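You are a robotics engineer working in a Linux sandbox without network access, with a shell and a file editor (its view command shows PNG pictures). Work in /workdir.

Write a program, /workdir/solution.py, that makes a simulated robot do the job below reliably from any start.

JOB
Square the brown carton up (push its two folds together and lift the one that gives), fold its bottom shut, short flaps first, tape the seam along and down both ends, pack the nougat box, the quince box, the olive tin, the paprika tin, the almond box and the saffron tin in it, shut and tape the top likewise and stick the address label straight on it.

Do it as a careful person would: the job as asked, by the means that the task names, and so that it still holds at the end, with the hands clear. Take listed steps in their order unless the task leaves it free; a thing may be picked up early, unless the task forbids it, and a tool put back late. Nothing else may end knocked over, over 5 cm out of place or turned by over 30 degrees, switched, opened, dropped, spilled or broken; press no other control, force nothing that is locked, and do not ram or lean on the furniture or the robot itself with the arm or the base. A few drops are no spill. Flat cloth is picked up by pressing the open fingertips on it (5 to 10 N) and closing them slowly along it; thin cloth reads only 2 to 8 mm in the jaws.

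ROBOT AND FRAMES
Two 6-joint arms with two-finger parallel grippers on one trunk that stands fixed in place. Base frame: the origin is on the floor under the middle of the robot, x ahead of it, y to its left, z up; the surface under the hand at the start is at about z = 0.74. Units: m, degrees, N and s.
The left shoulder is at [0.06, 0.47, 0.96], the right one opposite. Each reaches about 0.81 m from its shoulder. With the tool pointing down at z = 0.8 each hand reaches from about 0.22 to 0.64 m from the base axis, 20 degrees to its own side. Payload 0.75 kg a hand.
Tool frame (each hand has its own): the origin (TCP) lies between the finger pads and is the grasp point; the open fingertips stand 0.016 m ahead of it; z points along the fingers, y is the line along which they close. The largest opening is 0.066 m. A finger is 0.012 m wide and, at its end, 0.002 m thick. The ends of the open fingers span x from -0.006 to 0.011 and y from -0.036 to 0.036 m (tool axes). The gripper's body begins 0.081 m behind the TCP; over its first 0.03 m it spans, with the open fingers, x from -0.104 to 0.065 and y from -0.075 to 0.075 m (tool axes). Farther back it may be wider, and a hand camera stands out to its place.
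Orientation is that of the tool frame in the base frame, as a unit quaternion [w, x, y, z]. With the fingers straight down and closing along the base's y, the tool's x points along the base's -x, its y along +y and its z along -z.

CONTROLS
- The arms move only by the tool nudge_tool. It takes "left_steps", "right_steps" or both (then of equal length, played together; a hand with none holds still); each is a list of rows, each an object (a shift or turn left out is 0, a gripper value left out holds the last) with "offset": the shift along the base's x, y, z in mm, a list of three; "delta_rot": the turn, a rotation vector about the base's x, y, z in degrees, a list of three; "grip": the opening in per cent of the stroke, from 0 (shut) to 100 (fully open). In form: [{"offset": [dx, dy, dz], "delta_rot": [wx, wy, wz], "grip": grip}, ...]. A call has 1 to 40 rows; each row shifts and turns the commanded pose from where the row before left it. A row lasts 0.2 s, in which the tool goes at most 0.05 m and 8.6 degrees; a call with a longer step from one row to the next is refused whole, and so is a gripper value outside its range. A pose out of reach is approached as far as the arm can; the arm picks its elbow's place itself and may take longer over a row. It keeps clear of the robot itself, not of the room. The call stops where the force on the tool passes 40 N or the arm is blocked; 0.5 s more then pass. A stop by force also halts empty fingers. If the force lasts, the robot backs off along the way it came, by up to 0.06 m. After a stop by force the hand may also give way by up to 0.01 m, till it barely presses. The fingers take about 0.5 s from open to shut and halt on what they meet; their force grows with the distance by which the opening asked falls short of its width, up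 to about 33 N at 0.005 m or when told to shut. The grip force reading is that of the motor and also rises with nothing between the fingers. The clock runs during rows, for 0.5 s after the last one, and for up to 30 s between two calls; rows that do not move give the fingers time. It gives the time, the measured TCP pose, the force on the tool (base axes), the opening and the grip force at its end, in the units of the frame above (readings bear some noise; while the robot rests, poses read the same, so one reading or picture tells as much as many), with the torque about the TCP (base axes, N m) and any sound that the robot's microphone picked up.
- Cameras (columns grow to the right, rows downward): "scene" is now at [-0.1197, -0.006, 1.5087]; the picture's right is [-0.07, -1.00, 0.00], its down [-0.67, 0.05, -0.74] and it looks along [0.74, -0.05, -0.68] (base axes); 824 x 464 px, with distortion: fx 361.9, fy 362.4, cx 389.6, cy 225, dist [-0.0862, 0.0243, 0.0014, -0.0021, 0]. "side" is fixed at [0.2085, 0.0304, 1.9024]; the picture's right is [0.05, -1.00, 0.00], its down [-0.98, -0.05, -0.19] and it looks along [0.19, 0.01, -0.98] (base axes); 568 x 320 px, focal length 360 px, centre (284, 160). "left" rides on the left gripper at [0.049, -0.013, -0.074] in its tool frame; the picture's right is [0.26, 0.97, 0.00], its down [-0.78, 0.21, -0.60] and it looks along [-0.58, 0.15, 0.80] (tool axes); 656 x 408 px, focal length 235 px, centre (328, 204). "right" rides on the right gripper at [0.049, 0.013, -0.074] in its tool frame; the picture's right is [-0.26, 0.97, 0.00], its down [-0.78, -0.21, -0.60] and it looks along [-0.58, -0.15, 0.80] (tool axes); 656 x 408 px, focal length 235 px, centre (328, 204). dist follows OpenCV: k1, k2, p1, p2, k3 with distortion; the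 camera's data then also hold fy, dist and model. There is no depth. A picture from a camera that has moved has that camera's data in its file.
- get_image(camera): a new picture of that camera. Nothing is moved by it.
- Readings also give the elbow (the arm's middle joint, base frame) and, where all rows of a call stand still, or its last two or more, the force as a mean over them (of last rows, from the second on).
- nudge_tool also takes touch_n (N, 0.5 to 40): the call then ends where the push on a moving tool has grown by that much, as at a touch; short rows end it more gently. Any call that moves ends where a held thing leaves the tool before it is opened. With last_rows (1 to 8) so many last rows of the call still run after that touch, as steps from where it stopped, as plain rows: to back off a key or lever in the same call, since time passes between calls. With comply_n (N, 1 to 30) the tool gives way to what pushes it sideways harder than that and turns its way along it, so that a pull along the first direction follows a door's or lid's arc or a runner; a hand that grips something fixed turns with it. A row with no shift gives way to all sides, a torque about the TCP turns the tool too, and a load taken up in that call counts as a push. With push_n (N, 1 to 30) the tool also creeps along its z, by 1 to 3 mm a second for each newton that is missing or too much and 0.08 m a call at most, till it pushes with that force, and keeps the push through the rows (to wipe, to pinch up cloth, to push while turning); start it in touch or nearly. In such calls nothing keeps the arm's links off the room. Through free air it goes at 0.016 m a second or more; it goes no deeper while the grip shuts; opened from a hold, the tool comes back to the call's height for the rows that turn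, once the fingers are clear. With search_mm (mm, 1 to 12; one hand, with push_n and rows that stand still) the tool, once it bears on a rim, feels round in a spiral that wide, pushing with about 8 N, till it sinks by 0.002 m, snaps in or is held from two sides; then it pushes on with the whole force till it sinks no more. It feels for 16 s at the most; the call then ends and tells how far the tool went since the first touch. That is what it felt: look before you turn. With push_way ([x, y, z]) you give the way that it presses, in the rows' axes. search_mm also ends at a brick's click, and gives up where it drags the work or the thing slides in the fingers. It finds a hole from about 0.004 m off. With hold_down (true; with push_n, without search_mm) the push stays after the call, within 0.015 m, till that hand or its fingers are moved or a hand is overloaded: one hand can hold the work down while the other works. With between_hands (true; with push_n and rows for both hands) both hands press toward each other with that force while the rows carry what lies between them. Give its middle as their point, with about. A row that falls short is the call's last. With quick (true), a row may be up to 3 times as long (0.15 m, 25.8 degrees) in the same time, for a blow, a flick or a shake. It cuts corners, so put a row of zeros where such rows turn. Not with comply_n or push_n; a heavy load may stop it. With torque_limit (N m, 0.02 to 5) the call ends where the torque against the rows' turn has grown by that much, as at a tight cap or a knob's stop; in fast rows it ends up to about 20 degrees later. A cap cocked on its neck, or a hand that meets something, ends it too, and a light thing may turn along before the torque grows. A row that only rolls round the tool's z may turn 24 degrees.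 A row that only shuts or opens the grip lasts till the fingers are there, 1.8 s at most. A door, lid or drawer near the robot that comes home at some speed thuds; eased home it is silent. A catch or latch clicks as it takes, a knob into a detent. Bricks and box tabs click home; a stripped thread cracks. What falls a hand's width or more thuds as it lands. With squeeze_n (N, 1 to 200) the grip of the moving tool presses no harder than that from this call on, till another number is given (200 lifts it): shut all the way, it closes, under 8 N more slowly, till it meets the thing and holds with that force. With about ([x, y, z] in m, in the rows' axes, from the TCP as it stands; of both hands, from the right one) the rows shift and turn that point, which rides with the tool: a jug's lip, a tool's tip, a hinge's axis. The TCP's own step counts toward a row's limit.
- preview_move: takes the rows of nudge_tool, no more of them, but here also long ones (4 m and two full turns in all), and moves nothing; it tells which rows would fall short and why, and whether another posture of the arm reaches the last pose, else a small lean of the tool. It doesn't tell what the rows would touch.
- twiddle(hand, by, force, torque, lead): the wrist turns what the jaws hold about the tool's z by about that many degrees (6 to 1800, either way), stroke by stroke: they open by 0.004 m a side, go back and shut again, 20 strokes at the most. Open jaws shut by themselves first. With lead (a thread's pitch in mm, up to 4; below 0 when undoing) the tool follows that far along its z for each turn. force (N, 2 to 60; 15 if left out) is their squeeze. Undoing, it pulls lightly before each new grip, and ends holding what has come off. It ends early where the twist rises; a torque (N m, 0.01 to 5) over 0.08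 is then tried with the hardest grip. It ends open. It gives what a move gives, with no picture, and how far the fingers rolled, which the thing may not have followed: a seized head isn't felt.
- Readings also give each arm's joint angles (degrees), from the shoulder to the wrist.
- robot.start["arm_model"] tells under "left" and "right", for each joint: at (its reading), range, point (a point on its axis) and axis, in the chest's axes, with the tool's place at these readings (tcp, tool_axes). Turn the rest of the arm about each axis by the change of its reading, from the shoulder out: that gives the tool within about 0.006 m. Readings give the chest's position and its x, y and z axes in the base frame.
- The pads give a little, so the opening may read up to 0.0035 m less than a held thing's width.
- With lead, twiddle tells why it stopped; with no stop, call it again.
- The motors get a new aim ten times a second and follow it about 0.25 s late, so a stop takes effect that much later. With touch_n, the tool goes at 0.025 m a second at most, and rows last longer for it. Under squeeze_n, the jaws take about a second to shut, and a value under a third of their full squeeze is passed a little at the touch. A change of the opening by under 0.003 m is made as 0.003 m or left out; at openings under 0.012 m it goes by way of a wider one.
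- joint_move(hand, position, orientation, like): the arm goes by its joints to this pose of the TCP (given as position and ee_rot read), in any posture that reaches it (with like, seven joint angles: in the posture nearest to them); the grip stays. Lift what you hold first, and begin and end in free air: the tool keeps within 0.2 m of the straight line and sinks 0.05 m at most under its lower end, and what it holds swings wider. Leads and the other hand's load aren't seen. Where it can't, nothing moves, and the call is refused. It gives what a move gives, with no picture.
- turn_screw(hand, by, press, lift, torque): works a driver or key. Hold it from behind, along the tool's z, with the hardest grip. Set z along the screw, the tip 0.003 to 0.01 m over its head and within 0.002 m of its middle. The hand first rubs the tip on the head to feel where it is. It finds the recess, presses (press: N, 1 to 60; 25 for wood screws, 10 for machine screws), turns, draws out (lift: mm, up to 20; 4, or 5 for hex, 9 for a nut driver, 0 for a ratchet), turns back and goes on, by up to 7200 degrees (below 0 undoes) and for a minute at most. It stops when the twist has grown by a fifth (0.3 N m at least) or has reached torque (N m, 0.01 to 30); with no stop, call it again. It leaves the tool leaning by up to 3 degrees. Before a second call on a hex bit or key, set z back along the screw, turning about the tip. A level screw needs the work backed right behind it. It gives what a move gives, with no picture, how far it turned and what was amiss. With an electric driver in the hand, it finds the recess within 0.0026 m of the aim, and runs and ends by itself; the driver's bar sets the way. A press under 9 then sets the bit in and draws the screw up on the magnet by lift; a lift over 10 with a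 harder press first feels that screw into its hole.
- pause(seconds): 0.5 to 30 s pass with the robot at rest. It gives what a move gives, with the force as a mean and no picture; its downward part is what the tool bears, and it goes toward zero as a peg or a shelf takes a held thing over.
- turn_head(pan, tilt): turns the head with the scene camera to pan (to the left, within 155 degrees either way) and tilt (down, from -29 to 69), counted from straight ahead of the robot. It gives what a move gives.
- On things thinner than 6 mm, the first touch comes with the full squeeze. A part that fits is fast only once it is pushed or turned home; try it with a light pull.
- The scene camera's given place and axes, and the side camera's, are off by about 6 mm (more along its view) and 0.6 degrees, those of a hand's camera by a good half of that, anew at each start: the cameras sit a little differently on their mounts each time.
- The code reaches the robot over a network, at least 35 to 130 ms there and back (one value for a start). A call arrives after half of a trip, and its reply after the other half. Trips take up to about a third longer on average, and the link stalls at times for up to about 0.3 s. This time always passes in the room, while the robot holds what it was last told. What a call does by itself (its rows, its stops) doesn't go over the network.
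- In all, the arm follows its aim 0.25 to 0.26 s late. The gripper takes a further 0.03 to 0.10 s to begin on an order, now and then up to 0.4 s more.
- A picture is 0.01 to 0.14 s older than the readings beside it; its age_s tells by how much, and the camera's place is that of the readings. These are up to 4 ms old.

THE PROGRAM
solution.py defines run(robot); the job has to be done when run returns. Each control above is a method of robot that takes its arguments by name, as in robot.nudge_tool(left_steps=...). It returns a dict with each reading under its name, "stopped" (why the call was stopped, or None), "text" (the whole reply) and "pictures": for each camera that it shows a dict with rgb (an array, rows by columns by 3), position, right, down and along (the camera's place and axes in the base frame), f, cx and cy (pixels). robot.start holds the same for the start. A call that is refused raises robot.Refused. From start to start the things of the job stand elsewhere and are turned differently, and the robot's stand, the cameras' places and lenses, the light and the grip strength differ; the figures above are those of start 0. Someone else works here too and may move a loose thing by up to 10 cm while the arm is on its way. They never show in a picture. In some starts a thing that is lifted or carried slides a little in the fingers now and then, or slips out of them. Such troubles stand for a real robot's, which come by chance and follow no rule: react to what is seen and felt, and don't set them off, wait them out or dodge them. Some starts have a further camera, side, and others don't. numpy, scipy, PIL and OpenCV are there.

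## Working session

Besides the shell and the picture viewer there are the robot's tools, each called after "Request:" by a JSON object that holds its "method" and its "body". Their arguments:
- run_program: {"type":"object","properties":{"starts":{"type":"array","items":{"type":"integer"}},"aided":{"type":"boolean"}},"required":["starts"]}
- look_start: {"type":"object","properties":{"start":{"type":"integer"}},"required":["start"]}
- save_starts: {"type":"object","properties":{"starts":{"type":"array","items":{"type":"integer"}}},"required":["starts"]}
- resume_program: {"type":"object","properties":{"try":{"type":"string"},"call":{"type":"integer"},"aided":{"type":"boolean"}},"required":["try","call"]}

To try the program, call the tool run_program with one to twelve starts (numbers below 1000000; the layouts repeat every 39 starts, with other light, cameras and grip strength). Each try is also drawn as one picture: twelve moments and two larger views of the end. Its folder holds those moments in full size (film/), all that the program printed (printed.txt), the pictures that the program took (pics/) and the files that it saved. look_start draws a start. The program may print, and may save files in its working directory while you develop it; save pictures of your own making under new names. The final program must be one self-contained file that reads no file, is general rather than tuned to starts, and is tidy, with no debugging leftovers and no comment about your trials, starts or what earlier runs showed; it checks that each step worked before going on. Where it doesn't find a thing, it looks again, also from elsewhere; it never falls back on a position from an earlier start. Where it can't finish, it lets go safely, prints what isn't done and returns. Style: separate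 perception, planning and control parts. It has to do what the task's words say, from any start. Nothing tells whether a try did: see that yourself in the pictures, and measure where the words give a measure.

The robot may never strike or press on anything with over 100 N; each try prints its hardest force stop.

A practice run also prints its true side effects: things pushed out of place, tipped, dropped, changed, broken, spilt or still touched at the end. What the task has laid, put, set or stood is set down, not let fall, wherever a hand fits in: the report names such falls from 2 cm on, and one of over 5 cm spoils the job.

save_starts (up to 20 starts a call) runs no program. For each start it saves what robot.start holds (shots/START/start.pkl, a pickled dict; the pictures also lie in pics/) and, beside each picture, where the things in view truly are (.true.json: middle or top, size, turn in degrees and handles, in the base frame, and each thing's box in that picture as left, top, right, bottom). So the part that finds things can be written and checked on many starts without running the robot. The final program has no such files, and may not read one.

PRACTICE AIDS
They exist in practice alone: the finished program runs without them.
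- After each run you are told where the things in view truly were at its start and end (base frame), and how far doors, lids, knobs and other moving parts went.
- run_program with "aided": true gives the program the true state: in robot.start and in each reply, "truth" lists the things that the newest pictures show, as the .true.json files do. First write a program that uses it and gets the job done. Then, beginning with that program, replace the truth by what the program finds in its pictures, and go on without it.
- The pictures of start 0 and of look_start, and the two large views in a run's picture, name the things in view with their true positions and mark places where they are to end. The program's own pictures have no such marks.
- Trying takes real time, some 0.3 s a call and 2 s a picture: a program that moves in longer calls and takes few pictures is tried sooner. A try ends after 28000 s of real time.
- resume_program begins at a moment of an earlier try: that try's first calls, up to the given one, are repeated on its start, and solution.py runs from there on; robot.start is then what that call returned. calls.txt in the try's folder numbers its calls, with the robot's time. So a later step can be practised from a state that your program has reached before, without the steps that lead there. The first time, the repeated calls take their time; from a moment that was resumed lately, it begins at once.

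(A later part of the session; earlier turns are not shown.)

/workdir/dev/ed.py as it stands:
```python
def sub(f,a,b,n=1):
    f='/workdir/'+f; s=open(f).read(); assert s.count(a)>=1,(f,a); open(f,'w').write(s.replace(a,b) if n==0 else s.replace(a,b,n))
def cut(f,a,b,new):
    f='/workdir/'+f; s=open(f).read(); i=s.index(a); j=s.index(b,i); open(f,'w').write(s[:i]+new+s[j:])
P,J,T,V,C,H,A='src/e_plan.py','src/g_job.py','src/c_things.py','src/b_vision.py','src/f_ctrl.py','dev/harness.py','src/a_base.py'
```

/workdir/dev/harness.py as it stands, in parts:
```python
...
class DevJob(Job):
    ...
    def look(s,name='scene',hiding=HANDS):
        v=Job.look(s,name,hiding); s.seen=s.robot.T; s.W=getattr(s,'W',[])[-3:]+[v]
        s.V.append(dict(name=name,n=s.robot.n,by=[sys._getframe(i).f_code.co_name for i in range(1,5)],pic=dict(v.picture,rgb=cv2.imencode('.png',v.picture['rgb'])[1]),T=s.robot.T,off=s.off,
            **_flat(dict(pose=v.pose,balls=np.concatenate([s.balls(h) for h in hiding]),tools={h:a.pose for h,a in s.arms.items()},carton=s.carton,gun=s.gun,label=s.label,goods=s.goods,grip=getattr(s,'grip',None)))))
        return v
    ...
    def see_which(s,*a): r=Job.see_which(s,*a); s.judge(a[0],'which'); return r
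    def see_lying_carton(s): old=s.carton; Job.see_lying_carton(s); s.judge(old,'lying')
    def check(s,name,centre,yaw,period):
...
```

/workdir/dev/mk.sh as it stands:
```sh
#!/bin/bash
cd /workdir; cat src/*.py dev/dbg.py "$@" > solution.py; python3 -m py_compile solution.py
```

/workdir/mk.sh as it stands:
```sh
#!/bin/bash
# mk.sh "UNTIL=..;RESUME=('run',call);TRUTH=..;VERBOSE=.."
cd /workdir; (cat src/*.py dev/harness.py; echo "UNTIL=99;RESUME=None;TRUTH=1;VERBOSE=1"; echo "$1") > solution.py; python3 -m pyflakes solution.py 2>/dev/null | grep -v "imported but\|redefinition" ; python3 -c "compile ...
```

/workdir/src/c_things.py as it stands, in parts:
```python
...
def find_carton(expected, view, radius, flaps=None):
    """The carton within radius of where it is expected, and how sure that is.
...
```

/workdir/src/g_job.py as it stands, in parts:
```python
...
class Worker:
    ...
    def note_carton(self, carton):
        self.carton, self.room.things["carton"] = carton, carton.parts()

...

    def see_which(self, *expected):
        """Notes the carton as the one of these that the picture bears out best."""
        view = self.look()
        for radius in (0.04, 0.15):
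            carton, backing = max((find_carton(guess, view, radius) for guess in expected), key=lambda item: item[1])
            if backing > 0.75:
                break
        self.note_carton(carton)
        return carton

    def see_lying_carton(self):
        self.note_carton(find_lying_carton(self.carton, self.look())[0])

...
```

```bash
cd /workdir && export PYTHONPATH=dev:tmp:$PYTHONPATH OMP_NUM_THREADS=1 && python3 - <<'E'
from ed import *
cut(J,"    def see_which(self","    def see_lying_carton",'''    def see_which(self, *expected):
        """Notes the carton as the first of these that the picture bears out about as well as any."""
        view = self.look()
        for radius in (0.04, 0.15):
            found = [find_carton(guess, view, radius) for guess in expected]
            best = max(backing for _, backing in found)
            if best > 0.75:
                break
        self.note_carton(next(carton for carton, backing in found if backing > best - 0.05))
        return self.carton

''')
E
./mk.sh "UNTIL=4;RESUME=[('091_start78',92),('091_start88',89)];TRUTH=0;VERBOSE=1"; ls runs | tail -20; cat dev/harness.py
```

```text
087_start3
088_start3
089_start3
090_start78
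090_start79
090_start80
090_start81
090_start82
090_start83
090_start84
090_start85
090_start86
090_start87
090_start88
090_start89
091_start78
091_start88
091_start89
092_start79
093_start88


# ---------------------------------------------------------------- development harness
import builtins, pickle, time, glob, copy, traceback, sys, os
np.set_printoptions(precision=1, suppress=True, linewidth=200)
def log(*a):
    with open('log.txt','a') as f: builtins.print(*a,file=f)
def mm(v): return (np.asarray(v)*1000).round().astype(int).tolist()
def _panels(th,fl):
    e=vec(cosd(th),0,sind(th)); n=vec(-sind(th),0,cosd(th)); A=vec(-.105,0,.0035); B=vec(.105,0,.0035)
    W={'front':((A+B)/2-Z*.002,Z,.049),'back':((A+B)/2+e*.14+Z*.002,-Z,.049),'left':(A+e*.07+n*.002,-n,.045),'right':(B+e*.07-n*.002,n,.045)}; o={}
    for k,(c,inw,h) in W.items():
        o['brown carton' if k=='front' else f'brown carton {k} wall']=c
        for s,nm in ((-1,'bottom'),(1,'top')):
            nm=f'brown carton {k} {nm} flap'; a=fl.get(nm,0); o[nm]=c+s*Y*h+.035*(s*Y*cosd(a)+inw*sind(a))
    return o
_TH=[0]
def true_carton(T,like,off=0*Z):
    fl={n:t['now'] for n,t in T.items() if 'flap' in n}
    ths=[t['now'] if 'back' not in n else 180-t['now'] for n,t in T.items() if n.endswith('wall')]; th=_TH[0]=ths[0] if ths else _TH[0] or (180-like.corner if like.stance==UPRIGHT else like.corner); P=_panels(th,fl)
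    ns=[n for n in P if n in T]
    if len(ns)<3 and like.stance==UPRIGHT and 'brown carton' in T and 'brown carton inside' in T and abs(T['brown carton']['centre'][2]-.79)<.004:
        f=vec(*T['brown carton']['centre']); d=unit((T['brown carton inside']['top']-f)*(1,1,0)); y=T['brown carton']['yaw']; w=cross(Z,heading(y)); y+=180*(w@d<0)
        c=Carton(*(f+cross(Z,heading(y))*.072+off)[:2],y,180-th if ths else like.corner,UPRIGHT,[fl.get(f'brown carton {k} top flap',np.nan) for k in ('right','back','left','front')]).facing(like.yaw)
        c.seen=~np.isnan(c.flaps); c.flaps=np.where(c.seen,c.flaps,like.flaps); c.odd=False; return c
    if len(ns)<3: return None
    A=np.array([P[n] for n in ns]); B=np.array([T[n]['centre'] for n in ns]); R=Rotation.align_vectors(B-B.mean(0),A-A.mean(0))[0].as_matrix(); K=Pose(B.mean(0)-R@A.mean(0),R)
    m=K@(vec(0,0,.0035)+.07*vec(cosd(th),0,sind(th)))+off; yaw=atan2d(R[1,0],R[0,0])
    if abs(R[2,1])<.7: c=Carton(*m[:2],like.yaw+wrap(yaw-like.yaw),th,LYING,like.flaps*0); c.odd=abs(R[2,2])<.99; return c
    up=R[2,1]>0; end='top' if up else 'bottom'; order=('right','front','left','back') if up else ('right','back','left','front')
    c=Carton(*m[:2],yaw,180-th if up else th,UPRIGHT if up else ON_FLAPS,[fl.get(f'brown carton {k} {end} flap',np.nan) for k in order]).facing(like.yaw)
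    c.seen=~np.isnan(c.flaps); c.flaps=np.where(c.seen,c.flaps,like.flaps); c.odd=abs(R[2,1])<.995 or abs(m[2]-c.middle[2])>.004; return c
def true_gun(t,off=0*Z):
    from scipy.optimize import least_squares
    c=np.array(t['centre'])+off; d=np.array(t['handles'][0])+off-c; way=unit(d*(1,1,0)); p=atan2d(d[2],norm(d[:2]))+10.7
    nose,up=-way*cosd(p)-Z*sind(p),Z*cosd(p)-way*sind(p); R0=np.column_stack([nose,up,cross(nose,up)]) if t['tilt']>45 else rot_z(t['yaw'])
    def f(w):
        R=from_rotvec(w)@R0; return np.r_[(R@vec(-.093,-.0175,0)-d)/.0006,(np.degrees(np.arccos(np.clip(R[2,2],-1,1)))-t['tilt'])/.3,wrap(atan2d(R[1,0],R[0,0])-t['yaw'])/.3]
    R=from_rotvec(least_squares(f,np.zeros(3)+.01).x)@R0; return Pose(c-R@GUN_CENTRE,R)
def gs(g,c): d=g.p-c.top; return 'al %d sd %d up %d p %.0f roll %.0f yaw %.0f'%(*mm([-d@c.u,d@c.w,d[2]]),atan2d(-g.R[2,0],g.R[2,1]),np.degrees(np.arcsin(g.R[2,2])),np.degrees(np.arcsin(-g.R[:,2]@c.u)))
def grip_error(g,tool): e=(tool@GUN_GRIP.inverse()).inverse()@g; return 'shift %s turn %s'%(mm(e@GUN_GRIP.p-GUN_GRIP.p),to_rotvec(e.R).round())
def cs(c): return '%s %s y%.0f c%.1f %s'%(c.stance[:2],mm(c.middle[:2]),c.yaw,c.corner,c.flaps.round().astype(int).tolist() if c.stance!=LYING else '')+(' ODD' if getattr(c,'odd',0) else '')
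def _flat(o):
    if isinstance(o,(Pose,Box,Carton,Arm,Room,Eyes)): return ('@',type(o).__name__,_flat(o.__dict__))
    if isinstance(o,dict): return {k:_flat(v) for k,v in o.items()}
    if isinstance(o,list): return [_flat(v) for v in o]
    return copy.deepcopy(o)
def _unflat(o):
    if isinstance(o,tuple) and o and isinstance(o[0],str) and o[0]=='@': x=object.__new__(globals()[o[1]]); x.__dict__.update(_unflat(o[2])); return x
    if isinstance(o,dict): return {k:_unflat(v) for k,v in o.items()}
    if isinstance(o,list): return [_unflat(v) for v in o]
    return o
class Spy:
    def __init__(s,robot): s.r=robot; s.start=robot.start; s.Refused=robot.Refused; s.T={}; s.n=0; s.t=robot.start.get('time_s',0)
    def __getattr__(s,name):
        def call(**k):
            r=getattr(s.r,name)(**k); s.n+=1; s.t=r.get('time_s',s.t); s.last=r
            if name=='get_image': s.T={t['name']:t for t in r.get('truth') or []}
            odd=[k[:60] for k in r if 'reach' in k]
            if r.get('stopped') or odd or r.get('sound'): log('  !%d t%d'%(s.n,s.t),sys._getframe(1).f_code.co_name,(r.get('stopped') or '')[:75],*odd,r.get('sound') or '',r.get('left_ft_force'),r.get('right_ft_force'))
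            return r
        return call
class DevJob(Job):
    def __init__(s,robot):
        if 'left_position' not in robot.start: robot.start=robot.pause(seconds=.5)
        spy=Spy(robot); s.V=[]; s.snaps={}; s.off=0*Z; s.done=0
        if RESUME:
            C=[(_unflat(pickle.load(open(f'/workdir/runs/{r}/snaps.pkl','rb'))[n]),n) for r,n in (RESUME if isinstance(RESUME,list) else [RESUME])]; s.robot=spy; s.body=Body(spy)
            snap,spy.n=min(C,key=lambda c:abs(c[0].get('t',0)-spy.t)*.1*('t' in c[0])+sum(norm(c[0]['arms'][h].q-s.body.arms[h].q) for h in HANDS)); s.taken=dict.fromkeys(HANDS); s.__dict__.update(snap)
            s.body.arms=s.arms; s.body.left,s.body.right=s.arms['left'],s.arms['right']; s.body.take(robot.start)
        else: Job.__init__(s,spy)
    def snap(s,name):
        s.t=s.robot.t
        s.snaps[s.robot.n]=_flat({k:v for k,v in s.__dict__.items() if k not in('robot','body','V','W','snaps')}); log('== %s call %d t%d'%(name,s.robot.n,s.robot.t))
    def look(s,name='scene',hiding=HANDS):
        v=Job.look(s,name,hiding); s.seen=s.robot.T; s.W=getattr(s,'W',[])[-3:]+[v]
        s.V.append(dict(name=name,n=s.robot.n,by=[sys._getframe(i).f_code.co_name for i in range(1,5)],pic=dict(v.picture,rgb=cv2.imencode('.png',v.picture['rgb'])[1]),T=s.robot.T,off=s.off,
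            **_flat(dict(pose=v.pose,balls=np.concatenate([s.balls(h) for h in hiding]),tools={h:a.pose for h,a in s.arms.items()},carton=s.carton,gun=s.gun,label=s.label,goods=s.goods,grip=getattr(s,'grip',None)))))
        return v
    def say(s,*hs): log('  t%d'%s.robot.t,sys._getframe(2).f_code.co_name,*[f"{h[0]}:{mm(s.arms[h].pose.p)} sh{mm(s.arms[h].shortfall)} F{s.arms[h].force.round().astype(int).tolist()} w{s.arms[h].opening*1000:.1f}" for h in hs])
    def work(s,strokes,*a,**k):
        ok=Job.work(s,strokes,*a,**k)
        if VERBOSE>3: s.look(); c=true_carton(s.seen,s.carton,s.off); log('  now',s.robot.n,c and cs(c))
        if VERBOSE>2: s.say(*strokes)
        return ok
    def hold(s,t):
        Job.hold(s,t)
        if VERBOSE>1: s.say(*HANDS); s.look(); c=true_carton(s.seen,s.carton,s.off); log('  held',c and cs(c))
    def find_the_rest(s,view):
        t=[t for t in (true_carton(v['T'],s.carton) for v in s.V[-8:]) if t]; t=t and t[-1]
        if t: s.off=(s.carton.middle-t.middle)*(1,1,0); log('flat',cs(s.carton),'true',cs(t),'zero',s.eyes.zero('left'),s.eyes.zero('right'))
        Job.find_the_rest(s,view)
    def judge(s,old,what):
        t=true_carton(s.seen,s.carton.with_flaps(dict(enumerate(old.flaps))),s.off) if s.seen else None; c=s.carton
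        if t is None: log('  %s %d ?'%(what,s.robot.n),cs(c)); return None
        bad=norm(t.middle-c.middle)>.005 or abs(t.yaw-c.yaw)>3 or abs(t.corner-c.corner)>3.5 or np.abs(t.flaps-c.flaps).max()>12
        if bad or VERBOSE or t.odd or norm(t.middle-old.middle)>.012: log('  %s %d'%(what,s.robot.n),cs(t),*(['!!VISION',cs(c)] if bad else ['d',mm((c.middle-t.middle)[:2]),'%.1f %.1f'%(c.yaw-t.yaw,c.corner-t.corner)]))
        if bad and TRUTH: s.note_carton(t); return norm(t.middle-old.middle)
    def see_carton(s,*a,**k):
        old=s.carton; t0=time.process_time()
        try: r=Job.see_carton(s,*a,**k)
        except Failure:
            if not (TRUTH and s.seen): raise
            log('  !!LOST'); r=0
        s.V[-1]['args']=(a,k); r2=s.judge(old,sys._getframe(1).f_code.co_name)
        return r if r2 is None else r2
    def see_gun_in_hand(s,*a):
        try: Job.see_gun_in_hand(s,*a)
        finally:
            t=s.seen.get('green tape gun'); arm=s.arms['right']; g=arm.pose@s.grip.inverse(); t=t and true_gun(t,s.off)
            if VERBOSE>1 or t and norm(t.p-g.p)>.008 or sys.exc_info()[0]: log('   gun %d'%s.robot.n,gs(g,s.carton),'| true',t and gs(t,s.carton),t and grip_error(t,arm.pose),'w%.1f'%(arm.opening*1000),sys.exc_info()[1] or '')
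    def roll(s,leg,lead=0,**k):
        Job.roll(s,leg,lead,**k)
        if VERBOSE>1 and lead: log('   ',leg,'lead %.1f t6 %.2f'%(lead*1000,s.arms['right'].twist),gs(s.arms['right'].pose@s.grip.inverse(),s.carton))
        if VERBOSE>2 and lead:
            s.look(); t=s.seen.get('green tape gun'); c=true_carton(s.seen,s.carton,s.off); log('      true',t and gs(true_gun(t,s.off),c or s.carton),c and cs(c))
    def press_on(s,*a):
        if VERBOSE>1: log('    free t6 %.2f'%s.arms['right'].twist)
        return Job.press_on(s,*a)
    def is_taped(s):
        n=len(s.V); r=Job.is_taped(s); c=s.carton; W=s.W[-(len(s.V)-n):]
        log('  taped',r,'lid %.2f near %.2f'%(tape_on_lid(c,W[0]),tape_on_end(c,W[0],NEAR)),'far %.2f'%tape_on_end(c,W[1],FAR) if len(W)>1 else ''); return r
    def see_which(s,*a): r=Job.see_which(s,*a); s.judge(a[0],'which'); return r
    def see_lying_carton(s): old=s.carton; Job.see_lying_carton(s); s.judge(old,'lying')
    def check(s,name,centre,yaw,period):
        t=getattr(s,'seen',{}).get(name)
        if not t: return None
        d=centre-t['centre']-s.off; a=wrap(yaw-t['yaw'],period); bad=norm(d[:2])>.007 or abs(a)>6
        if bad or VERBOSE and s.done: log('  %s %d'%(name,s.robot.n),'!!VISION' if bad else '',mm(d),round(a),'tilt',t['tilt'])
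        return (np.array(t['centre'])+s.off,yaw-a) if bad and TRUTH else None
    def note_gun(s,g):
        if sys._getframe(1).f_code.co_name!='put_gun_down':
            t=s.check('green tape gun',g@GUN_CENTRE,yaw_of(g),360)
            if t: g=lying_gun((*t[0][:2],t[1]))
        Job.note_gun(s,g)
    def note_feeder(s,p):
        t=s.check('address label',p[0].pose.p,yaw_of(p[0].pose)-90,180); Job.note_feeder(s,feeder_parts((*t[0][:2],t[1]+90)) if t else p)
    def note_goods(s,n,b):
        t=s.check(n,b.pose.p,yaw_of(b.pose),180); Job.note_goods(s,n,Box(Pose(t[0],rot_z(t[1])),b.half) if t else b)
def run(robot):
    job=DevJob(robot); t0=time.process_time()
    try:
        steps=job.steps()
        while job.done<min(len(steps),UNTIL):
            job.snap(steps[job.done][0]); steps[job.done][1](); job.done+=1
        job.snap('end')
    except Exception: log(traceback.format_exc(limit=-4).replace('^','').replace('~','')); job.let_go()
    finally:
        log('cpu %d'%(time.process_time()-t0)); pickle.dump(job.V,open('views.pkl','wb')); pickle.dump(job.snaps,open('snaps.pkl','wb'))
```

Request:
{"method": "resume_program", "body": {"try": "091_start88", "call": 89, "aided": true}}

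```text
start 88: the program ran to its end; ended at 260 s after 23 calls; force stops 0; side effects: none; picture: runs/094_start88/film.png
truly, at the start (base frame, m): brown carton middle [0.476, 0.007, 0.742], turned -95.0 degrees; nougat box middle [0.507, 0.21, 0.762], turned -171.0 degrees; brown carton inside top [0.434, 0.011, 0.813], turned -95.0 degrees; quince box middle [0.546, 0.298, 0.767], turned -171.0 degrees; olive tin middle [0.443, 0.281, 0.765], turned -171.0 degrees; paprika tin middle [0.542, 0.378, 0.77], turned -171.0 degrees; almond box middle [0.43, 0.36, 0.768], turned -171.0 degrees; saffron tin middle [0.476, 0.432, 0.762], turned -171.0 degrees; address label middle [0.488, -0.485, 0.815], turned -115.0 degrees; goods board middle [0.491, 0.309, 0.745], turned -171.0 degrees; brown carton front bottom flap middle [0.392, 0.014, 0.742], turned to 0.0 degrees (shut 90.0, open 0.0); brown carton back bottom flap middle [0.38, -0.125, 0.751], turned to 0.0 degrees (shut 90.0, open 0.0); brown carton left bottom flap middle [0.399, 0.049, 0.748], turned to 0.0 degrees (shut 90.0, open 0.0); brown carton back wall middle [0.463, -0.132, 0.751], turned to 178.0 degrees (shut 90.0, open 0.0); brown carton left wall middle [0.479, 0.042, 0.748], turned to 2.0 degrees (shut 90.0, open 0.0); brown carton left top flap middle [0.559, 0.035, 0.748], turned to 0.0 degrees (shut 90.0, open 0.0)
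truly, at the end (base frame, m): brown carton middle [0.318, -0.014, 0.859], turned -63.0 degrees; nougat box middle [0.507, 0.21, 0.762], turned -171.0 degrees; brown carton inside top [0.381, 0.019, 0.901], turned -63.0 degrees; quince box middle [0.546, 0.298, 0.767], turned -171.0 degrees; olive tin middle [0.443, 0.281, 0.765], turned -171.0 degrees; paprika tin middle [0.542, 0.378, 0.77], turned -171.0 degrees; almond box middle [0.43, 0.36, 0.768], turned -171.0 degrees; saffron tin middle [0.476, 0.432, 0.762], turned -171.0 degrees; address label middle [0.488, -0.485, 0.815], turned -115.0 degrees; label feeder middle [0.522, -0.501, 0.777], turned -115.0 degrees; green tape gun middle [0.448, -0.307, 0.769], turned 5.0 degrees; goods board middle [0.491, 0.309, 0.745], turned -171.0 degrees; brown carton left bottom flap middle [0.341, 0.087, 0.939], turned to -0.0 degrees (shut 90.0, open 0.0); brown carton right bottom flap middle [0.437, -0.103, 0.939], turned to -0.0 degrees (shut 90.0, open 0.0); brown carton left wall middle [0.341, 0.087, 0.859], turned to 66.8 degrees (shut 90.0, open 0.0); brown carton right wall middle [0.437, -0.103, 0.859], turned to 66.8 degrees (shut 90.0, open 0.0)
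truly, parts that move: brown carton front bottom flap turns from 90 (shut) to 0 (open) degrees: 0 at the start, -0.9 to 0.1 on the way, -0.9 at the end; brown carton back bottom flap turns from 90 (shut) to 0 (open) degrees: 0 at the start, 0 to 1.1 on the way, 1.1 at the end; brown carton left bottom flap turns from 90 (shut) to 0 (open) degrees: 0 at the start, 0 to 0 on the way, -0 at the end; brown carton back wall turns from 90 (shut) to 0 (open) degrees: 178 at the start, 98.9 to 178 on the way, 113.2 at the end; brown carton left wall turns from 90 (shut) to 0 (open) degrees: 2 at the start, 2 to 81.1 on the way, 66.8 at the end; brown carton left top flap turns from 90 (shut) to 0 (open) degrees: 0 at the start, 0 to 1.4 on the way, 1.4 at the end; brown carton right bottom flap turns from 90 (shut) to 0 (open) degrees: -0 at the start, -0 to -0 on the way, -0 at the end; brown carton right wall turns from 90 (shut) to 0 (open) degrees: 81.1 at the start, 66.8 to 81.1 on the way, 66.8 at the end
```

```bash
cd /workdir && cat runs/094*/log.txt | cut -c1-220
```

```text
== folding the bottom shut call 89 t210
  line_up 91 on [441, -65] y-73 c81.1 [0, 1, 0, 0] d [1, -1] -0.3 0.1
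  bring_to 99 on [390, -3] y-91 c80.9 [0, 1, 0, 0] d [0, -2] -0.1 -0.1
  line_up 102 on [390, -3] y-91 c80.9 [0, 1, 0, -1] d [0, -1] -0.0 -0.3
  which 108 on [389, -3] y-63 c66.8 [0, 3, 0, -1] !!VISION on [389, 2] y-64 c73.0 [1, 4, 3, -1]
Traceback (most recent call last):
  File "solution.py", line 2334, in true_up
    self.clasp(self.carton.opened(90 + beyond))
    
  File "solution.py", line 2308, in clasp
    strokes = self.line_up(lambda: one_way(clasping(self.carton, goal)), self.see_carton, both(0.066), {"left": (True, False)})
  File "solution.py", line 1990, in line_up
    chosen = {h: self.approach(h, strokes, openings[h], (flips or {}).get(h, (False,)), (*ways, *but))
                 
  File "solution.py", line 1979, in approach
    raise Failure(f"the {hand} hand has no room to work")
<run_path>.Failure: the left hand has no room to work

cpu 1
```

View /workdir/runs/094_start88/film.png

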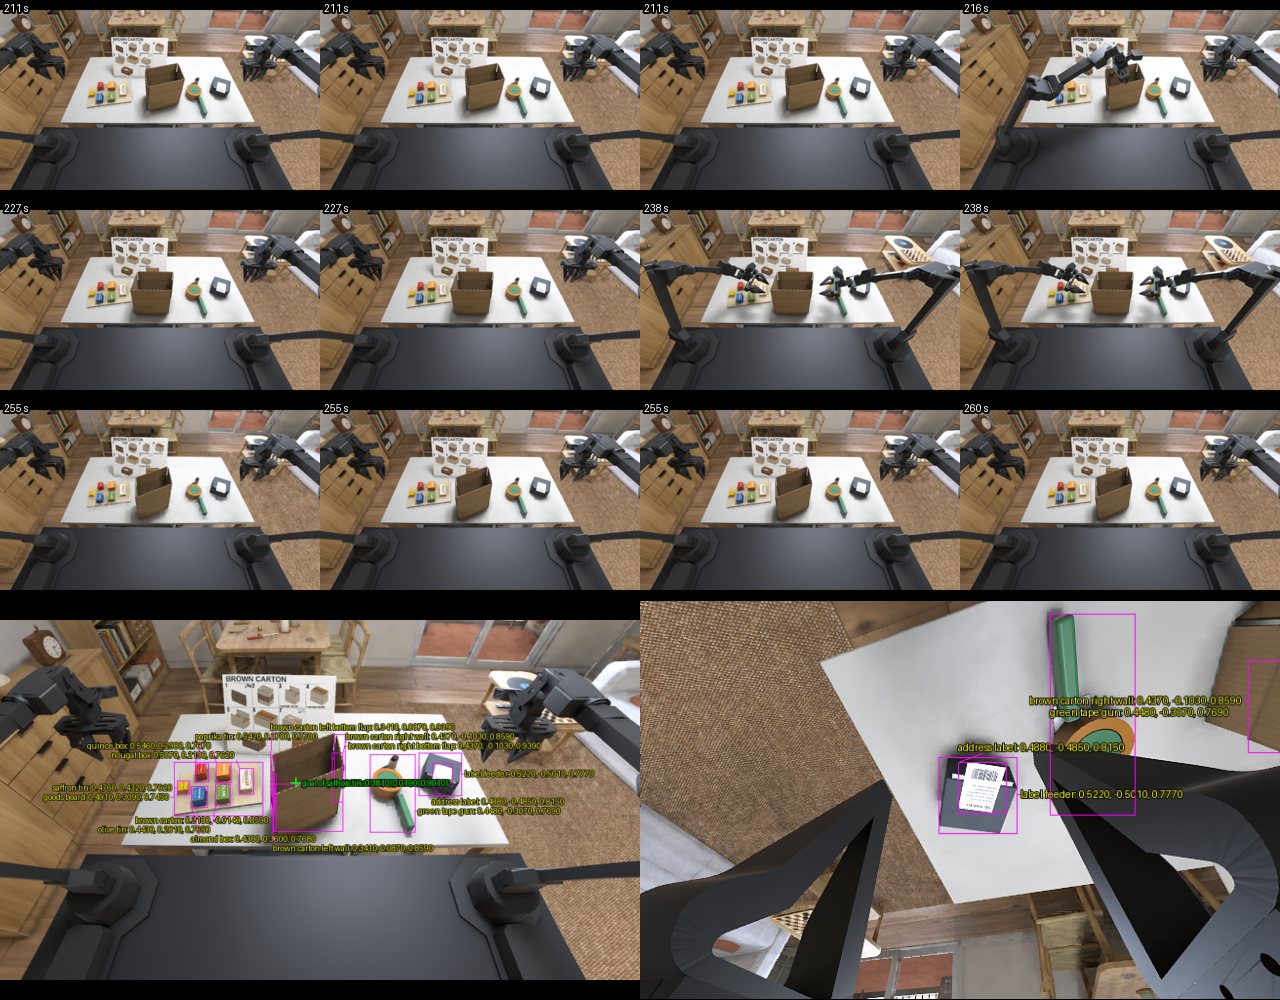

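```bash
cd /workdir && grep -n "^def \|^class \|^[A-Z_]* =" src/e_plan.py | tr '\n' ';' | cut -c1-3500; echo; sed -n '/^def clasping/,/^def splaying/p' src/e_plan.py | head -150
```

```text
6:PARK = {h: inverse(h, Pose(SHOULDER[h] + vec(0.27, 0, 0.1), DOWN)) for h in HANDS};7:OTHER = {"left": "right", "right": "left"};10:def block(low, high):;14:PLATFORM = block((-0.3, -0.7, 0), (0.168, 0.7, 0.824));15:CLEARANCE = np.array([(0, 0.05, -0.081, 0.041), (0, -0.05, -0.081, 0.041), (-0.088, 0, -0.108, 0.038),;19:def platform_gap(tool):;24:class Room:;37:def between(balls, others):;43:def raised(hand, q, height):;51:def route(hand, start, end, gap_at):;70:def viewpoints(hand, mount, points, heights, offsets, gap_at, aside=0):;83:def shortest_tour(start, postures):;92:def wrench(force, lever=(0, 0, 0)):;97:def stop(pose, force=0 * Z):;101:def rate(hand, stroke, gap_at, flipped=False):;113:def best_stroke(hand, strokes, gap_at, near, flips=(False,), enough=12):;121:def leaning(toward, tilt):;126:def within_reach(hand, point, z):;136:def at_edge(point, R, x):;144:def part_way(carton, goal, part):;152:def dragging(carton, goal):;166:def fold_tools(carton, corner):;172:def popping(carton):;185:def squeezing(carton, stops):;200:def standing_up(carton, goal):;219:def shifting(carton, goal):;230:def short_side(carton, hand):;235:def clasping(carton, goal):;251:RAISED = 55  # a splayed flap that is folded in so far stays about upright;254:def folding(carton, side, stops, axes, way=1, pressing=True):;275:def led_in(stroke, *offsets):;280:def overfolding(carton, hand, side):;307:def splaying(carton, hand):;322:def closing(carton, hand, last=90):;338:def on_lid(carton, back, aside, skew, tilt):;344:def flap_arc(carton, angle):;349:def sprung_back(carton):;354:def spanning(carton):;364:def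 pinning(carton):;370:def turning_over(carton, goal):;394:GUN_GRIP = Pose(vec(-0.179, 0.0325, -0.004), rot_y(-42) @ DOWN);396:GUN_SAG = 0.007  # how much lower it hangs than the joints tell;399:def gun_stop(gun, grip, force=0 * Z):;405:def fetching_gun(gun, grip):;412:NEAR_DEPTHS = (20, 31, 42, 53, 62);416:TAPING = {;432:def taping(carton, grip, *legs, lead=0):;442:STOWAGE = {  # along and across the carton, above the table; where along its length it is gripped;449:def goods_grip(name, half):;453:def goods_load(name, half):;458:def picking(name, box):;464:def stowed(name, half, carton):;470:def stowing(name, half, carton):;481:def peeling(label):;491:LABEL_ASIDE = -0.034;494:def laying(carton, side, skew=0):;505:def dabbing(carton, along):;515:def rehearse(room, hand, strokes, opening=0.03, flips=(False,), but=(), load=None):;529:def carton_room(room, carton):;536:def best_place(places, cost, margins, enough=12):;549:def squaring_place(room, carton):;570:def folding_place(room, carton):;588:GUN_LOAD = np.c_[GUN_GRIP.inverse() @ GUN_BALLS[:, :3], GUN_BALLS[:, 3]];591:def taping_margins(room, c):;601:def turning_margins(room, c):;606:def packing_margins(room, c):;618:def stations(carton):;623:def taping_station(room, carton):;631:def packing_station(room, carton):;

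def clasping(carton, goal):
    """Both hands press on the walls that face them, and bring the carton to the goal's place and shape."""
    strokes, drag = {}, unit(goal.middle - carton.middle) * 1.5 * (carton.stance == UPRIGHT)
    shapes = [carton.moved(numbers) for numbers in np.linspace(carton.numbers, goal.numbers, 5)]
    for hand, long_side in zip(HANDS, (LEFT, RIGHT)):
        side = short_side(carton, hand) if abs(carton.u[1]) > 0.9 else long_side
        walls = [shape.wall(side) for shape in shapes]
        outs = [unit(wall.p - shape.middle) for wall, shape in zip(walls, shapes)]
        poses = [at_edge(wall @ vec(0, CARD / 2, 0.028), frame(leaning(-wall.R[:, 1], 60), x=-Z), BACK_EDGE) for wall in walls]
        strokes[hand] = ([stop(poses[0] + outs[0] * back + Z * up) for back, up in ((0.04, 0.03), (0.012, 0.004), (0, 0))]
                         + [stop(pose + Z * 0.002 * (0 < i < 4), drag * (i > 0) - out * 8) for i, (pose, out) in enumerate(zip(poses, outs))]
                         + [stop(poses[-1] + outs[-1] * back + Z * up) for back, up in ((0, 0), (0.012, 0.004), (0.04, 0.03))])
    return strokes


SHORT_CREASE, LONG_CREASE = 0.0028, 0.0058  # N m per degree
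RAISED = 55  # a splayed flap that is folded in so far stays about upright


def folding(carton, side, stops, axes, way=1, pressing=True):
    """Fingertips that fold a flap in (or out, with way -1) through these stops of angle and radius.

    axes gives the tool's axes from the angle and the point of touch.
    """
    hinge, stroke = carton.hinge(side), []
    ahead, stiffness = -way * hinge.R[:, 1], (LONG_CREASE if side % 2 else SHORT_CREASE) * pressing
    spring = 48 if carton.stance == UPRIGHT and side % 2 and way > 0 else 24  # a flap that was splayed springs back farther
    for angle, radius in stops:
        along, face = Z * cosd(angle) + ahead * sind(angle), Z * sind(angle) - ahead * cosd(angle)
        point = hinge.p + Z * 0.001 + along * radius
        R = axes(angle, point)
        lean = atan2d(R[:, 2] @ ahead, -R[2, 2])
        if angle < -lean:  # then the flap's edge rides on the side of the fingers
            point, face = point + (along + R[:, 2]) * (0.07 - radius), -Z * sind(lean) - ahead * cosd(lean)
        thickness = 0.0015 + 0.0085 * abs(face @ R[:, 0]) + 0.002 * abs(face @ R[:, 1])
        moment = stiffness * np.clip(angle - way * carton.flaps[side], 0, 0.22 * max(angle, 0) + spring)
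        stroke.append(stop(at_edge(point + face * thickness, R, TIP_MIDDLE), -face * moment / radius))
    return stroke


def led_in(stroke, *offsets):
    """The stroke, after stops at these offsets from its first."""
    return [stop(stroke[0][0] + offset) for offset in offsets] + stroke


def overfolding(carton, hand, side):
    """A short flap is folded well past shut, so that it stays near shut, and let back; the hold is at stop 8.

    One that is nearly shut is pressed from the start, which holds the carton against the other hand.
    """
    out = carton.hinge(side).R[:, 1]
    if carton.stance == ON_FLAPS:
        deepest, radii = 143, (0.052, 0.05, 0.045, 0.035, 0.026, 0.024, 0.024)

        def axes(angle, point):
            return frame(within_reach(hand, point, leaning(-out, np.interp(angle, (0, 100), (20, 5)))), x=-out)
    else:
        deepest, radii = 137, (0.055, 0.055, 0.055, 0.048, 0.04, 0.04, 0.042)

        def axes(angle, point):
            if side == FAR:
                return frame(within_reach(hand, point, leaning(-carton.w, 20)), x=carton.w)
            return frame(within_reach(hand, point, leaning(-out, 22)), x=-out)

    first = min(carton.flaps[side], 85)
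    angles = np.maximum((first, 20, 45, 65, 90, 110, deepest), [first] + [100 if first > 50 else first] * 6)
    stops = [(a, np.interp(a, (0, 20, 45, 65, 90, 110, deepest), radii)) for a in angles]
    back = folding(carton, side, [(a, radii[4]) for a in (110, 80, 60)], axes, pressing=False)
    clear = (out * cosd(first) + Z * sind(first)) * 0.018
    return led_in(folding(carton, side, stops, axes), clear + Z * 0.04, clear) + back + [stop(back[-1][0] + Z * 0.07)]


def splaying(carton, hand):
```

```bash
cd /workdir && ls runs/091_start88 && for r in runs/090_start* runs/091* runs/092*; do echo -n "$r: "; grep -h "lying \|stand_up\|line_up .* on " $r/log.txt | grep -o "\(lying\|stand_up\|line_up\) [0-9]* \(ly\|on\) .* c[0-9.]*" | sed 's/!!VISION.*//' | awk '{for(i=1;i<=NF;i++) if($i ~ /^c[0-9]/){printf "%s:%s:%s ", $2,$3,$i; break}}' | cut -c1-150; echo; done; sed -n '/^def fold_tools/,/^def short_side/p' src/e_plan.py
```

```text
calls.txt
film
film.png
log.txt
pics
printed.txt
snaps.pkl
solution.py
views.pkl
runs/090_start78: 109:on:c63.7 113:on:c63.7 121:on:c63.7 124:on:c63.7 

runs/090_start79: 
runs/090_start80: 252:ly:c91.8 261:on:c89.3 264:on:c89.3 

runs/090_start81: 197:on:c87.7 

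runs/090_start82: 
runs/090_start83: 83:ly:c91.8 109:on:c90.9 119:on:c90.6 

runs/090_start84: 75:ly:c91.8 

runs/090_start85: 75:ly:c90.3 126:on:c87.2 

runs/090_start86: 
runs/090_start87: 67:ly:c88.6 

runs/090_start88: 82:ly:c91.8 91:on:c83.0 108:on:c65.4 122:on:c65.1 

runs/090_start89: 73:ly:c89.9 82:on:c81.5 100:on:c64.8 106:on:c64.8 112:on:c64.8 126:on:c86.8 

runs/091_start78: 83:ly:c90.6 92:on:c85.3 

runs/091_start88: 80:ly:c92.1 89:on:c81.1 

runs/091_start89: 76:ly:c92.1 85:on:c88.4 

runs/092_start79: 
def fold_tools(carton, corner):
    """The tools' axes for pushing on the two folds."""
    left, right = 17 + min(70, 45 * np.clip((corner - 30) / 80, 0, 2)), 20 + 25 * np.clip((corner - 30) / 60, 0, 1)
    return frame(leaning(carton.u, left), y=carton.w), frame(leaning(-carton.u, right), y=-carton.w)


def popping(carton):
    """Both hands come down beside the flat carton's folds and push; from stop 5 on the right one lifts its fold."""
    u, (left, right) = carton.u, fold_tools(carton, 0)
    low = carton.middle * (1, 1, 0) - u * 0.177 + Z * (TABLE + 0.0055)
    strokes = {"left": [stop(at_edge(low - u * 0.01 + Z * z, left, BACK_EDGE)) for z in (0.07, 0.015, 0)],
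               "right": [stop(at_edge(low + u * 0.364 + Z * (z + 0.003), right, BACK_EDGE)) for z in (0.07, 0.015, 0)]}
    for slope, force in ((0.5, 0), (0.5, 6), (2, 8), (4, 10), (6, 12), (8, 14), (10, 16), (12, 18)):
        way = u * cosd(slope) + Z * sind(slope)
        strokes["left"].append(stop(at_edge(low, left, BACK_EDGE), way * force))
        strokes["right"].append(stop(at_edge(low + way * 0.354, right, BACK_EDGE), -way * force))
    return strokes


def squeezing(carton, stops):
    """Both hands on the two sharp folds, through these stops: the corner's angle, how far they press in, how hard."""
    u, strokes = carton.u, {h: [] for h in HANDS}
    for corner, lead, force in stops:
        slope = np.interp(corner, (max(45, carton.corner), 120, 140), (0, 24, 30))
        foot = (carton.middle * (1, 1, 0) + Z * (TABLE + 0.0035)
                + u * (LENGTH / 2 - WIDTH / 2 * cosd(carton.corner) + 0.05 * (cosd(carton.corner) - cosd(corner))))
        low = foot + LENGTH * (Z * sind(slope) - u * cosd(slope))
        high = foot + WIDTH * (u * cosd(corner - slope) + Z * sind(corner - slope))
        way, (left, right) = unit(high - low), fold_tools(carton, corner)
        strokes["left"].append(stop(at_edge(low - u * 0.003 + Z * 0.002 + way * lead, left, BACK_EDGE), way * force))
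        strokes["right"].append(stop(at_edge(high + u * 0.003 - way * lead, right, BACK_EDGE), -way * force))
    return strokes


def standing_up(carton, goal):
    """Ways for the right hand to pinch the lying carton's upper near flap and tip the carton onto its far ones."""
    strokes = []
    for skew in (25, 18, 38):
        poses = []
        for part in np.linspace(0, 1, 13):
            R = rot_z(carton.yaw + (goal.yaw - carton.yaw) * part ** 2) @ rot_x(90 - 90 * part)
            pose = Pose(carton.middle + (goal.middle - carton.middle) * part, R)
            lowest = pose @ vec(0, -(WIDTH + CARD) / 2, -HEIGHT / 2 - FLAP)
            pose = pose + Z * (TABLE + 0.002 * cosd(90 * part) + 0.004 * sind(180 * part) - lowest[2])
            bend = max(0, 15 - 90 * part)
            way = vec(0, -sind(bend), -cosd(bend))
            hinge = vec(0.02, WIDTH / 2 * sind(carton.corner) + CARD / 2, HEIGHT / 2 + 0.001)
            poses.append(pose @ Pose(hinge - way * 0.043, frame(way * cosd(skew) - X * sind(skew), x=X)))
        under, back = poses[0] - Z * 0.009, -poses[0].R[:, 2]
        strokes.append([stop(p) for p in [under + back * 0.058 + Z * 0.012, under, *poses, poses[-1] - poses[-1].R[:, 2] * 0.06]])
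    return strokes


def shifting(carton, goal):
    """Ways to pinch a raised long flap and slide the carton by it."""
    strokes = []
    for skew, side, roll in itertools.product((0, 20, -20), (LEFT, RIGHT), (1, -1)):
        poses = [c.flap(side, c.flaps[side]).pose @ Pose(Z * 0.021, frame(leaning(X, skew), y=roll * Y))
                 for c in (part_way(carton, goal, part) for part in np.linspace(0, 1, 9))]
        before, after = (pose - pose.R[:, 2] * 0.045 for pose in (poses[0], poses[-1]))
        strokes.append([stop(p) for p in [before, poses[0], *(p + Z * 0.002 for p in poses), after]])
    return strokes


def short_side(carton, hand):grep: runs/092_start79/log.txt: No such file or directory
```

```bash
cd /workdir && cat src/f_ctrl.py
```

```text
# ======================================================================================
# Control: soft arms with friction, aimed so that they come to rest where wanted
# ======================================================================================

FRICTION_BAND = vec(0.27, 0.28, 0.33, 0.17, 0.17, 0.39)
COMPLIANCE = vec(0.8, 0.26, 0.27, 1.0, 0.45, 3.0)  # degrees per N m
ROWS_PER_CALL = 40
WRIST_BEND = 12
NO_PUSH = np.zeros(6)


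class Arm:
    """What is known of one arm: its readings, their zero errors, and what it was last told."""

    def __init__(self, hand, reply):
        self.hand = hand
        self.zero = np.zeros(6)
        self.read(reply)
        self.resync()

    def read(self, reply):
        h = self.hand
        coarse = np.delete(np.array(reply[h + "_joint angles"], float), 2)
        fine = inverse(h, told_tool(h, reply), coarse)
        self.q = fine if fine is not None and np.abs(fine - coarse).max() < 0.15 else coarse
        self.force = np.array(reply[h + "_ft_force"], float)
        self.torque = np.array(reply[h + "_ft_torque"], float)
        self.opening = reply[h + "_gripper_width"]

    def resync(self):
        """Takes the arm's present place for the one that is wanted."""
        self.wanted = self.q.copy()
        self.way = np.zeros(6)
        self.aim = self.q - self.sag(self.q)
        self.push, self.extra = NO_PUSH, np.zeros(6)
        self.doubt = 1.0

    @property
    def pose(self):
        return forward(self.hand, self.q + self.zero)

    @property
    def goal(self):
        return forward(self.hand, self.wanted + self.zero)

    @property
    def shortfall(self):
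        return self.goal.p - self.pose.p

    @property
    def twist(self):
        """The torque about the tool's z, which has little friction in it."""
        return self.torque @ self.pose.R[:, 2]

    @property
    def blocked(self):
        """Whether the tool feels more than friction explains."""
        return norm(self.force + self.push[:3]) > 11

    def sag(self, q):
        """How far the arm's weight bends each joint."""
        tool, elbow, wrist, axes = arm_chain(self.hand, q)
        middle = wrist + 0.1 * tool.R[:, 2]
        shoulder = SHOULDER[self.hand]

        def lever(joint, origin, point):
            return cross(axes[joint], point - origin)[2]

        return -vec(0, 1.9 * lever(1, shoulder, elbow) + 1.7 * lever(1, shoulder, middle),
                    2.0 * lever(2, elbow, middle), 5.3 * lever(3, wrist, middle), 3.0 * lever(4, wrist, middle), 0)

    def give(self, q, push):
        """How far each joint yields while the tool exerts this force and torque."""
        tool, elbow, wrist, axes = arm_chain(self.hand, q)
        origins = (SHOULDER[self.hand], SHOULDER[self.hand], elbow, wrist, wrist, wrist)
        return COMPLIANCE * [axis @ (cross(tool.p - o, push[:3]) + push[3:]) for axis, o in zip(axes, origins)]

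    def joints_along(self, poses):
        path, q = [], self.wanted + self.zero
        for pose in poses:
            q = inverse(self.hand, pose, q)
            if joint_margin(q) < -2:
                raise Failure(f"the {self.hand} arm does not reach {pose.p.round(3)}")
            path.append(q - self.zero)
        return path

    def row_to(self, q):
        """The row that brings the joints to q, ahead of them by their friction, sag and load."""
        q = np.clip(q, JOINT_RANGE[:, 0] + 1, JOINT_RANGE[:, 1] - 1)
        sag = self.sag(q)
        self.way = np.clip(self.way + (q - self.wanted) / 0.1, -1, 1)
        aim = q - sag + self.way * (FRICTION_BAND + 0.45 * np.abs(sag)) + self.give(q, self.push) + self.extra
        aim = np.clip(aim, JOINT_RANGE[:, 0] - 1, JOINT_RANGE[:, 1] + 1)
        old, new = forward(self.hand, self.aim), forward(self.hand, aim)
        self.wanted, self.aim = q, aim
        return {"offset": ((new.p - old.p) * 1000).tolist(), "delta_rot": to_rotvec(new.R @ old.R.T).tolist()}

    def learn(self, gain):
        """In free air, what is left between wanted and read tells where the aim truly is."""
        if self.blocked:
            return
        self.aim = self.aim + max(gain, self.doubt) * np.clip(self.q - self.wanted, -3, 3)
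        self.doubt *= 0.5


class Body:
    """Moves both arms through true poses."""

    def __init__(self, robot):
        self.robot = robot
        self.arms = {h: Arm(h, robot.start) for h in HANDS}
        self.left, self.right = self.arms["left"], self.arms["right"]
        self.reply = robot.start

    def take(self, reply):
        self.reply = reply
        for arm in self.arms.values():
            arm.read(reply)
        return reply

    def send(self, rows, **options):
        """Plays rows; False if a force or an obstacle stopped them."""
        count = len(next(iter(rows.values())))
        for first in range(0, count, ROWS_PER_CALL):
            steps = {h + "_steps": r[first:first + ROWS_PER_CALL] for h, r in rows.items()}
            reply = self.take(self.robot.nudge_tool(**steps, **options))
            if reply["stopped"]:
                break
        return self.followed(reply, rows)

    def move(self, paths, push=None, step=0.032, turn=6.0, **options):
        """paths: for each hand a pose or a list of poses, passed in step with the other hand's.

        push: for each hand what the tool is to exert there (likewise one or a list); else it stays.
        """
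        def listed(item):
            return item if isinstance(item, list) else [item]

        stops = {h: listed(p) for h, p in paths.items()}
        pushes = {h: [np.r_[f, 0, 0, 0][:6] for f in listed((push or {}).get(h, self.arms[h].push))] for h in paths}
        last = {h: (self.arms[h].goal, self.arms[h].push) for h in paths}
        poses, loads = {h: [] for h in paths}, {h: [] for h in paths}
        for i in range(max(map(len, [*stops.values(), *pushes.values()]))):
            ahead = {h: (stops[h][min(i, len(stops[h]) - 1)], pushes[h][min(i, len(pushes[h]) - 1)]) for h in paths}
            gaps = np.array([(*last[h][0].gap(ahead[h][0]), norm(ahead[h][1] - last[h][1])) for h in paths])
            count = max(1, int(np.ceil((gaps / (step, turn, 4.0)).max() - 1e-6)))
            for h, part in itertools.product(paths, np.arange(1, count + 1) / count):
                poses[h].append(last[h][0].towards(ahead[h][0], part))
                loads[h].append(last[h][1] + (ahead[h][1] - last[h][1]) * part)
            last = ahead
        return self.play({h: self.arms[h].joints_along(poses[h]) for h in paths}, loads, **options)

    def play(self, joints, loads=None, grip=None, free=True, rest=0, **options):
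        """free: the move ends in free air, so that what contact added to the aim is dropped."""
        rows = {h: [] for h in joints}
        for h, path in joints.items():
            arm = self.arms[h]
            for i, q in enumerate(path):
                arm.push = loads[h][i] if loads else arm.push
                arm.extra = arm.extra * (1 - free / min(3 - min(i, 2), len(path) - i))
                rows[h].append(arm.row_to(q))
            rows[h] += [{} for _ in range(rest)]
        rows = within_limits(rows)
        for h, opening in (grip or {}).items():
            rows[h][0]["grip"] = float(np.clip(opening / 0.066 * 100, 0, 100))
        done = self.send(rows, **options)
        if done and free:
            for h in joints:
                self.arms[h].learn(0.35)
        return done

    def insist(self, *hands, gain=1.0, limit=2.0):
        """Against something springy: leads the aim further by what the joints still lack."""
        for h in hands:
            arm = self.arms[h]
            arm.extra = arm.extra + gain * np.clip(arm.wanted - arm.q, -limit, limit)
        return self.play({h: [self.arms[h].wanted] for h in hands}, free=False)

    def travel(self, routes, **options):
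        """Goes by the joints through a list of true joint angles for each hand."""
        paths = {}
        for h, stops in routes.items():
            arm, paths[h] = self.arms[h], []
            start = arm.wanted
            for end in np.array(stops) - arm.zero:
                if start[4] * end[4] < 0:
                    middle = start + (end - start) * np.clip(start[4] / (start[4] - end[4]), 0.3, 0.7)
                    middle[4] = np.sign(start[4]) * WRIST_BEND
                    if not (self.play({h: paths[h] + joint_path(h, start, middle)}) and self.bend_over(h)):
                        return False
                    start, paths[h] = arm.wanted, []
                start, paths[h] = end, paths[h] + joint_path(h, start, end)
        count = max(map(len, paths.values()))
        return self.play({h: path + path[-1:] * (count - len(path)) for h, path in paths.items()}, **options)

    def bend_over(self, hand):
        """Bends the wrist through straight to its other side, which rows cannot be trusted to do."""
        arm = self.arms[hand]
        arm.row_to(arm.wanted * vec(1, 1, 1, 1, -1, 1))
        aim = forward(hand, arm.aim)
        try:
            reply = self.robot.joint_move(hand=hand, position=aim.p.tolist(), like=np.insert(arm.aim, 2, 0).tolist(),
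                                          orientation=np.roll(Rotation.from_matrix(aim.R).as_quat(), 1).tolist())
        except self.robot.Refused:
            arm.resync()
            return False
        return self.followed(self.take(reply), [hand])

    def followed(self, reply, hands):
        """Whether the arms did as told; if not, they go on from where they are."""
        astray = any(abs(self.arms[h].q[3] - self.arms[h].wanted[3]) > 60 for h in hands)
        if not (astray or reply["stopped"] or any("out of reach" in key for key in reply)):
            return True
        for h, arm in self.arms.items():
            arm.doubt = 1.0
            if h in hands:
                arm.resync()
            elif norm(arm.force) < norm(arm.force + arm.push[:3]) - 3:  # the stop has taken this hand's push away too
                arm.aim = arm.q.copy()
                self.play({h: [arm.wanted]}, free=False)
        return False

    def settle(self, *hands, tolerance=0.0012, tries=3):
        """Takes out what friction has left of the last move."""
        for _ in range(tries):
            rows = {}
            for h in hands:
                arm = self.arms[h]
                if norm(arm.shortfall) > tolerance and not arm.blocked:
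                    miss = arm.wanted - arm.q
                    arm.way = np.where(np.abs(miss) > 0.08, np.sign(miss), arm.way)
                    rows[h] = [arm.row_to(arm.wanted)]
            if not rows or not self.send(within_limits(rows)):
                return
            for h in rows:
                self.arms[h].learn(0.7)

    def grip(self, hand, opening, **options):
        self.send({hand: [{"grip": float(np.clip(opening / 0.066 * 100, 0, 100))}]}, **options)
        return self.arms[hand].opening


def within_limits(rows):
    """Splits rows that are longer than the robot allows."""
    out = {h: [] for h in rows}
    for together in zip(*rows.values()):
        size = max(max(norm(r.get("offset", 0)) / 49, norm(r.get("delta_rot", 0)) / 8.4) for r in together)
        parts = max(1, int(np.ceil(size)))
        for h, row in zip(rows, together):
            out[h] += [{key: [x / parts for x in value] for key, value in row.items()} for _ in range(parts)]
    return out
```

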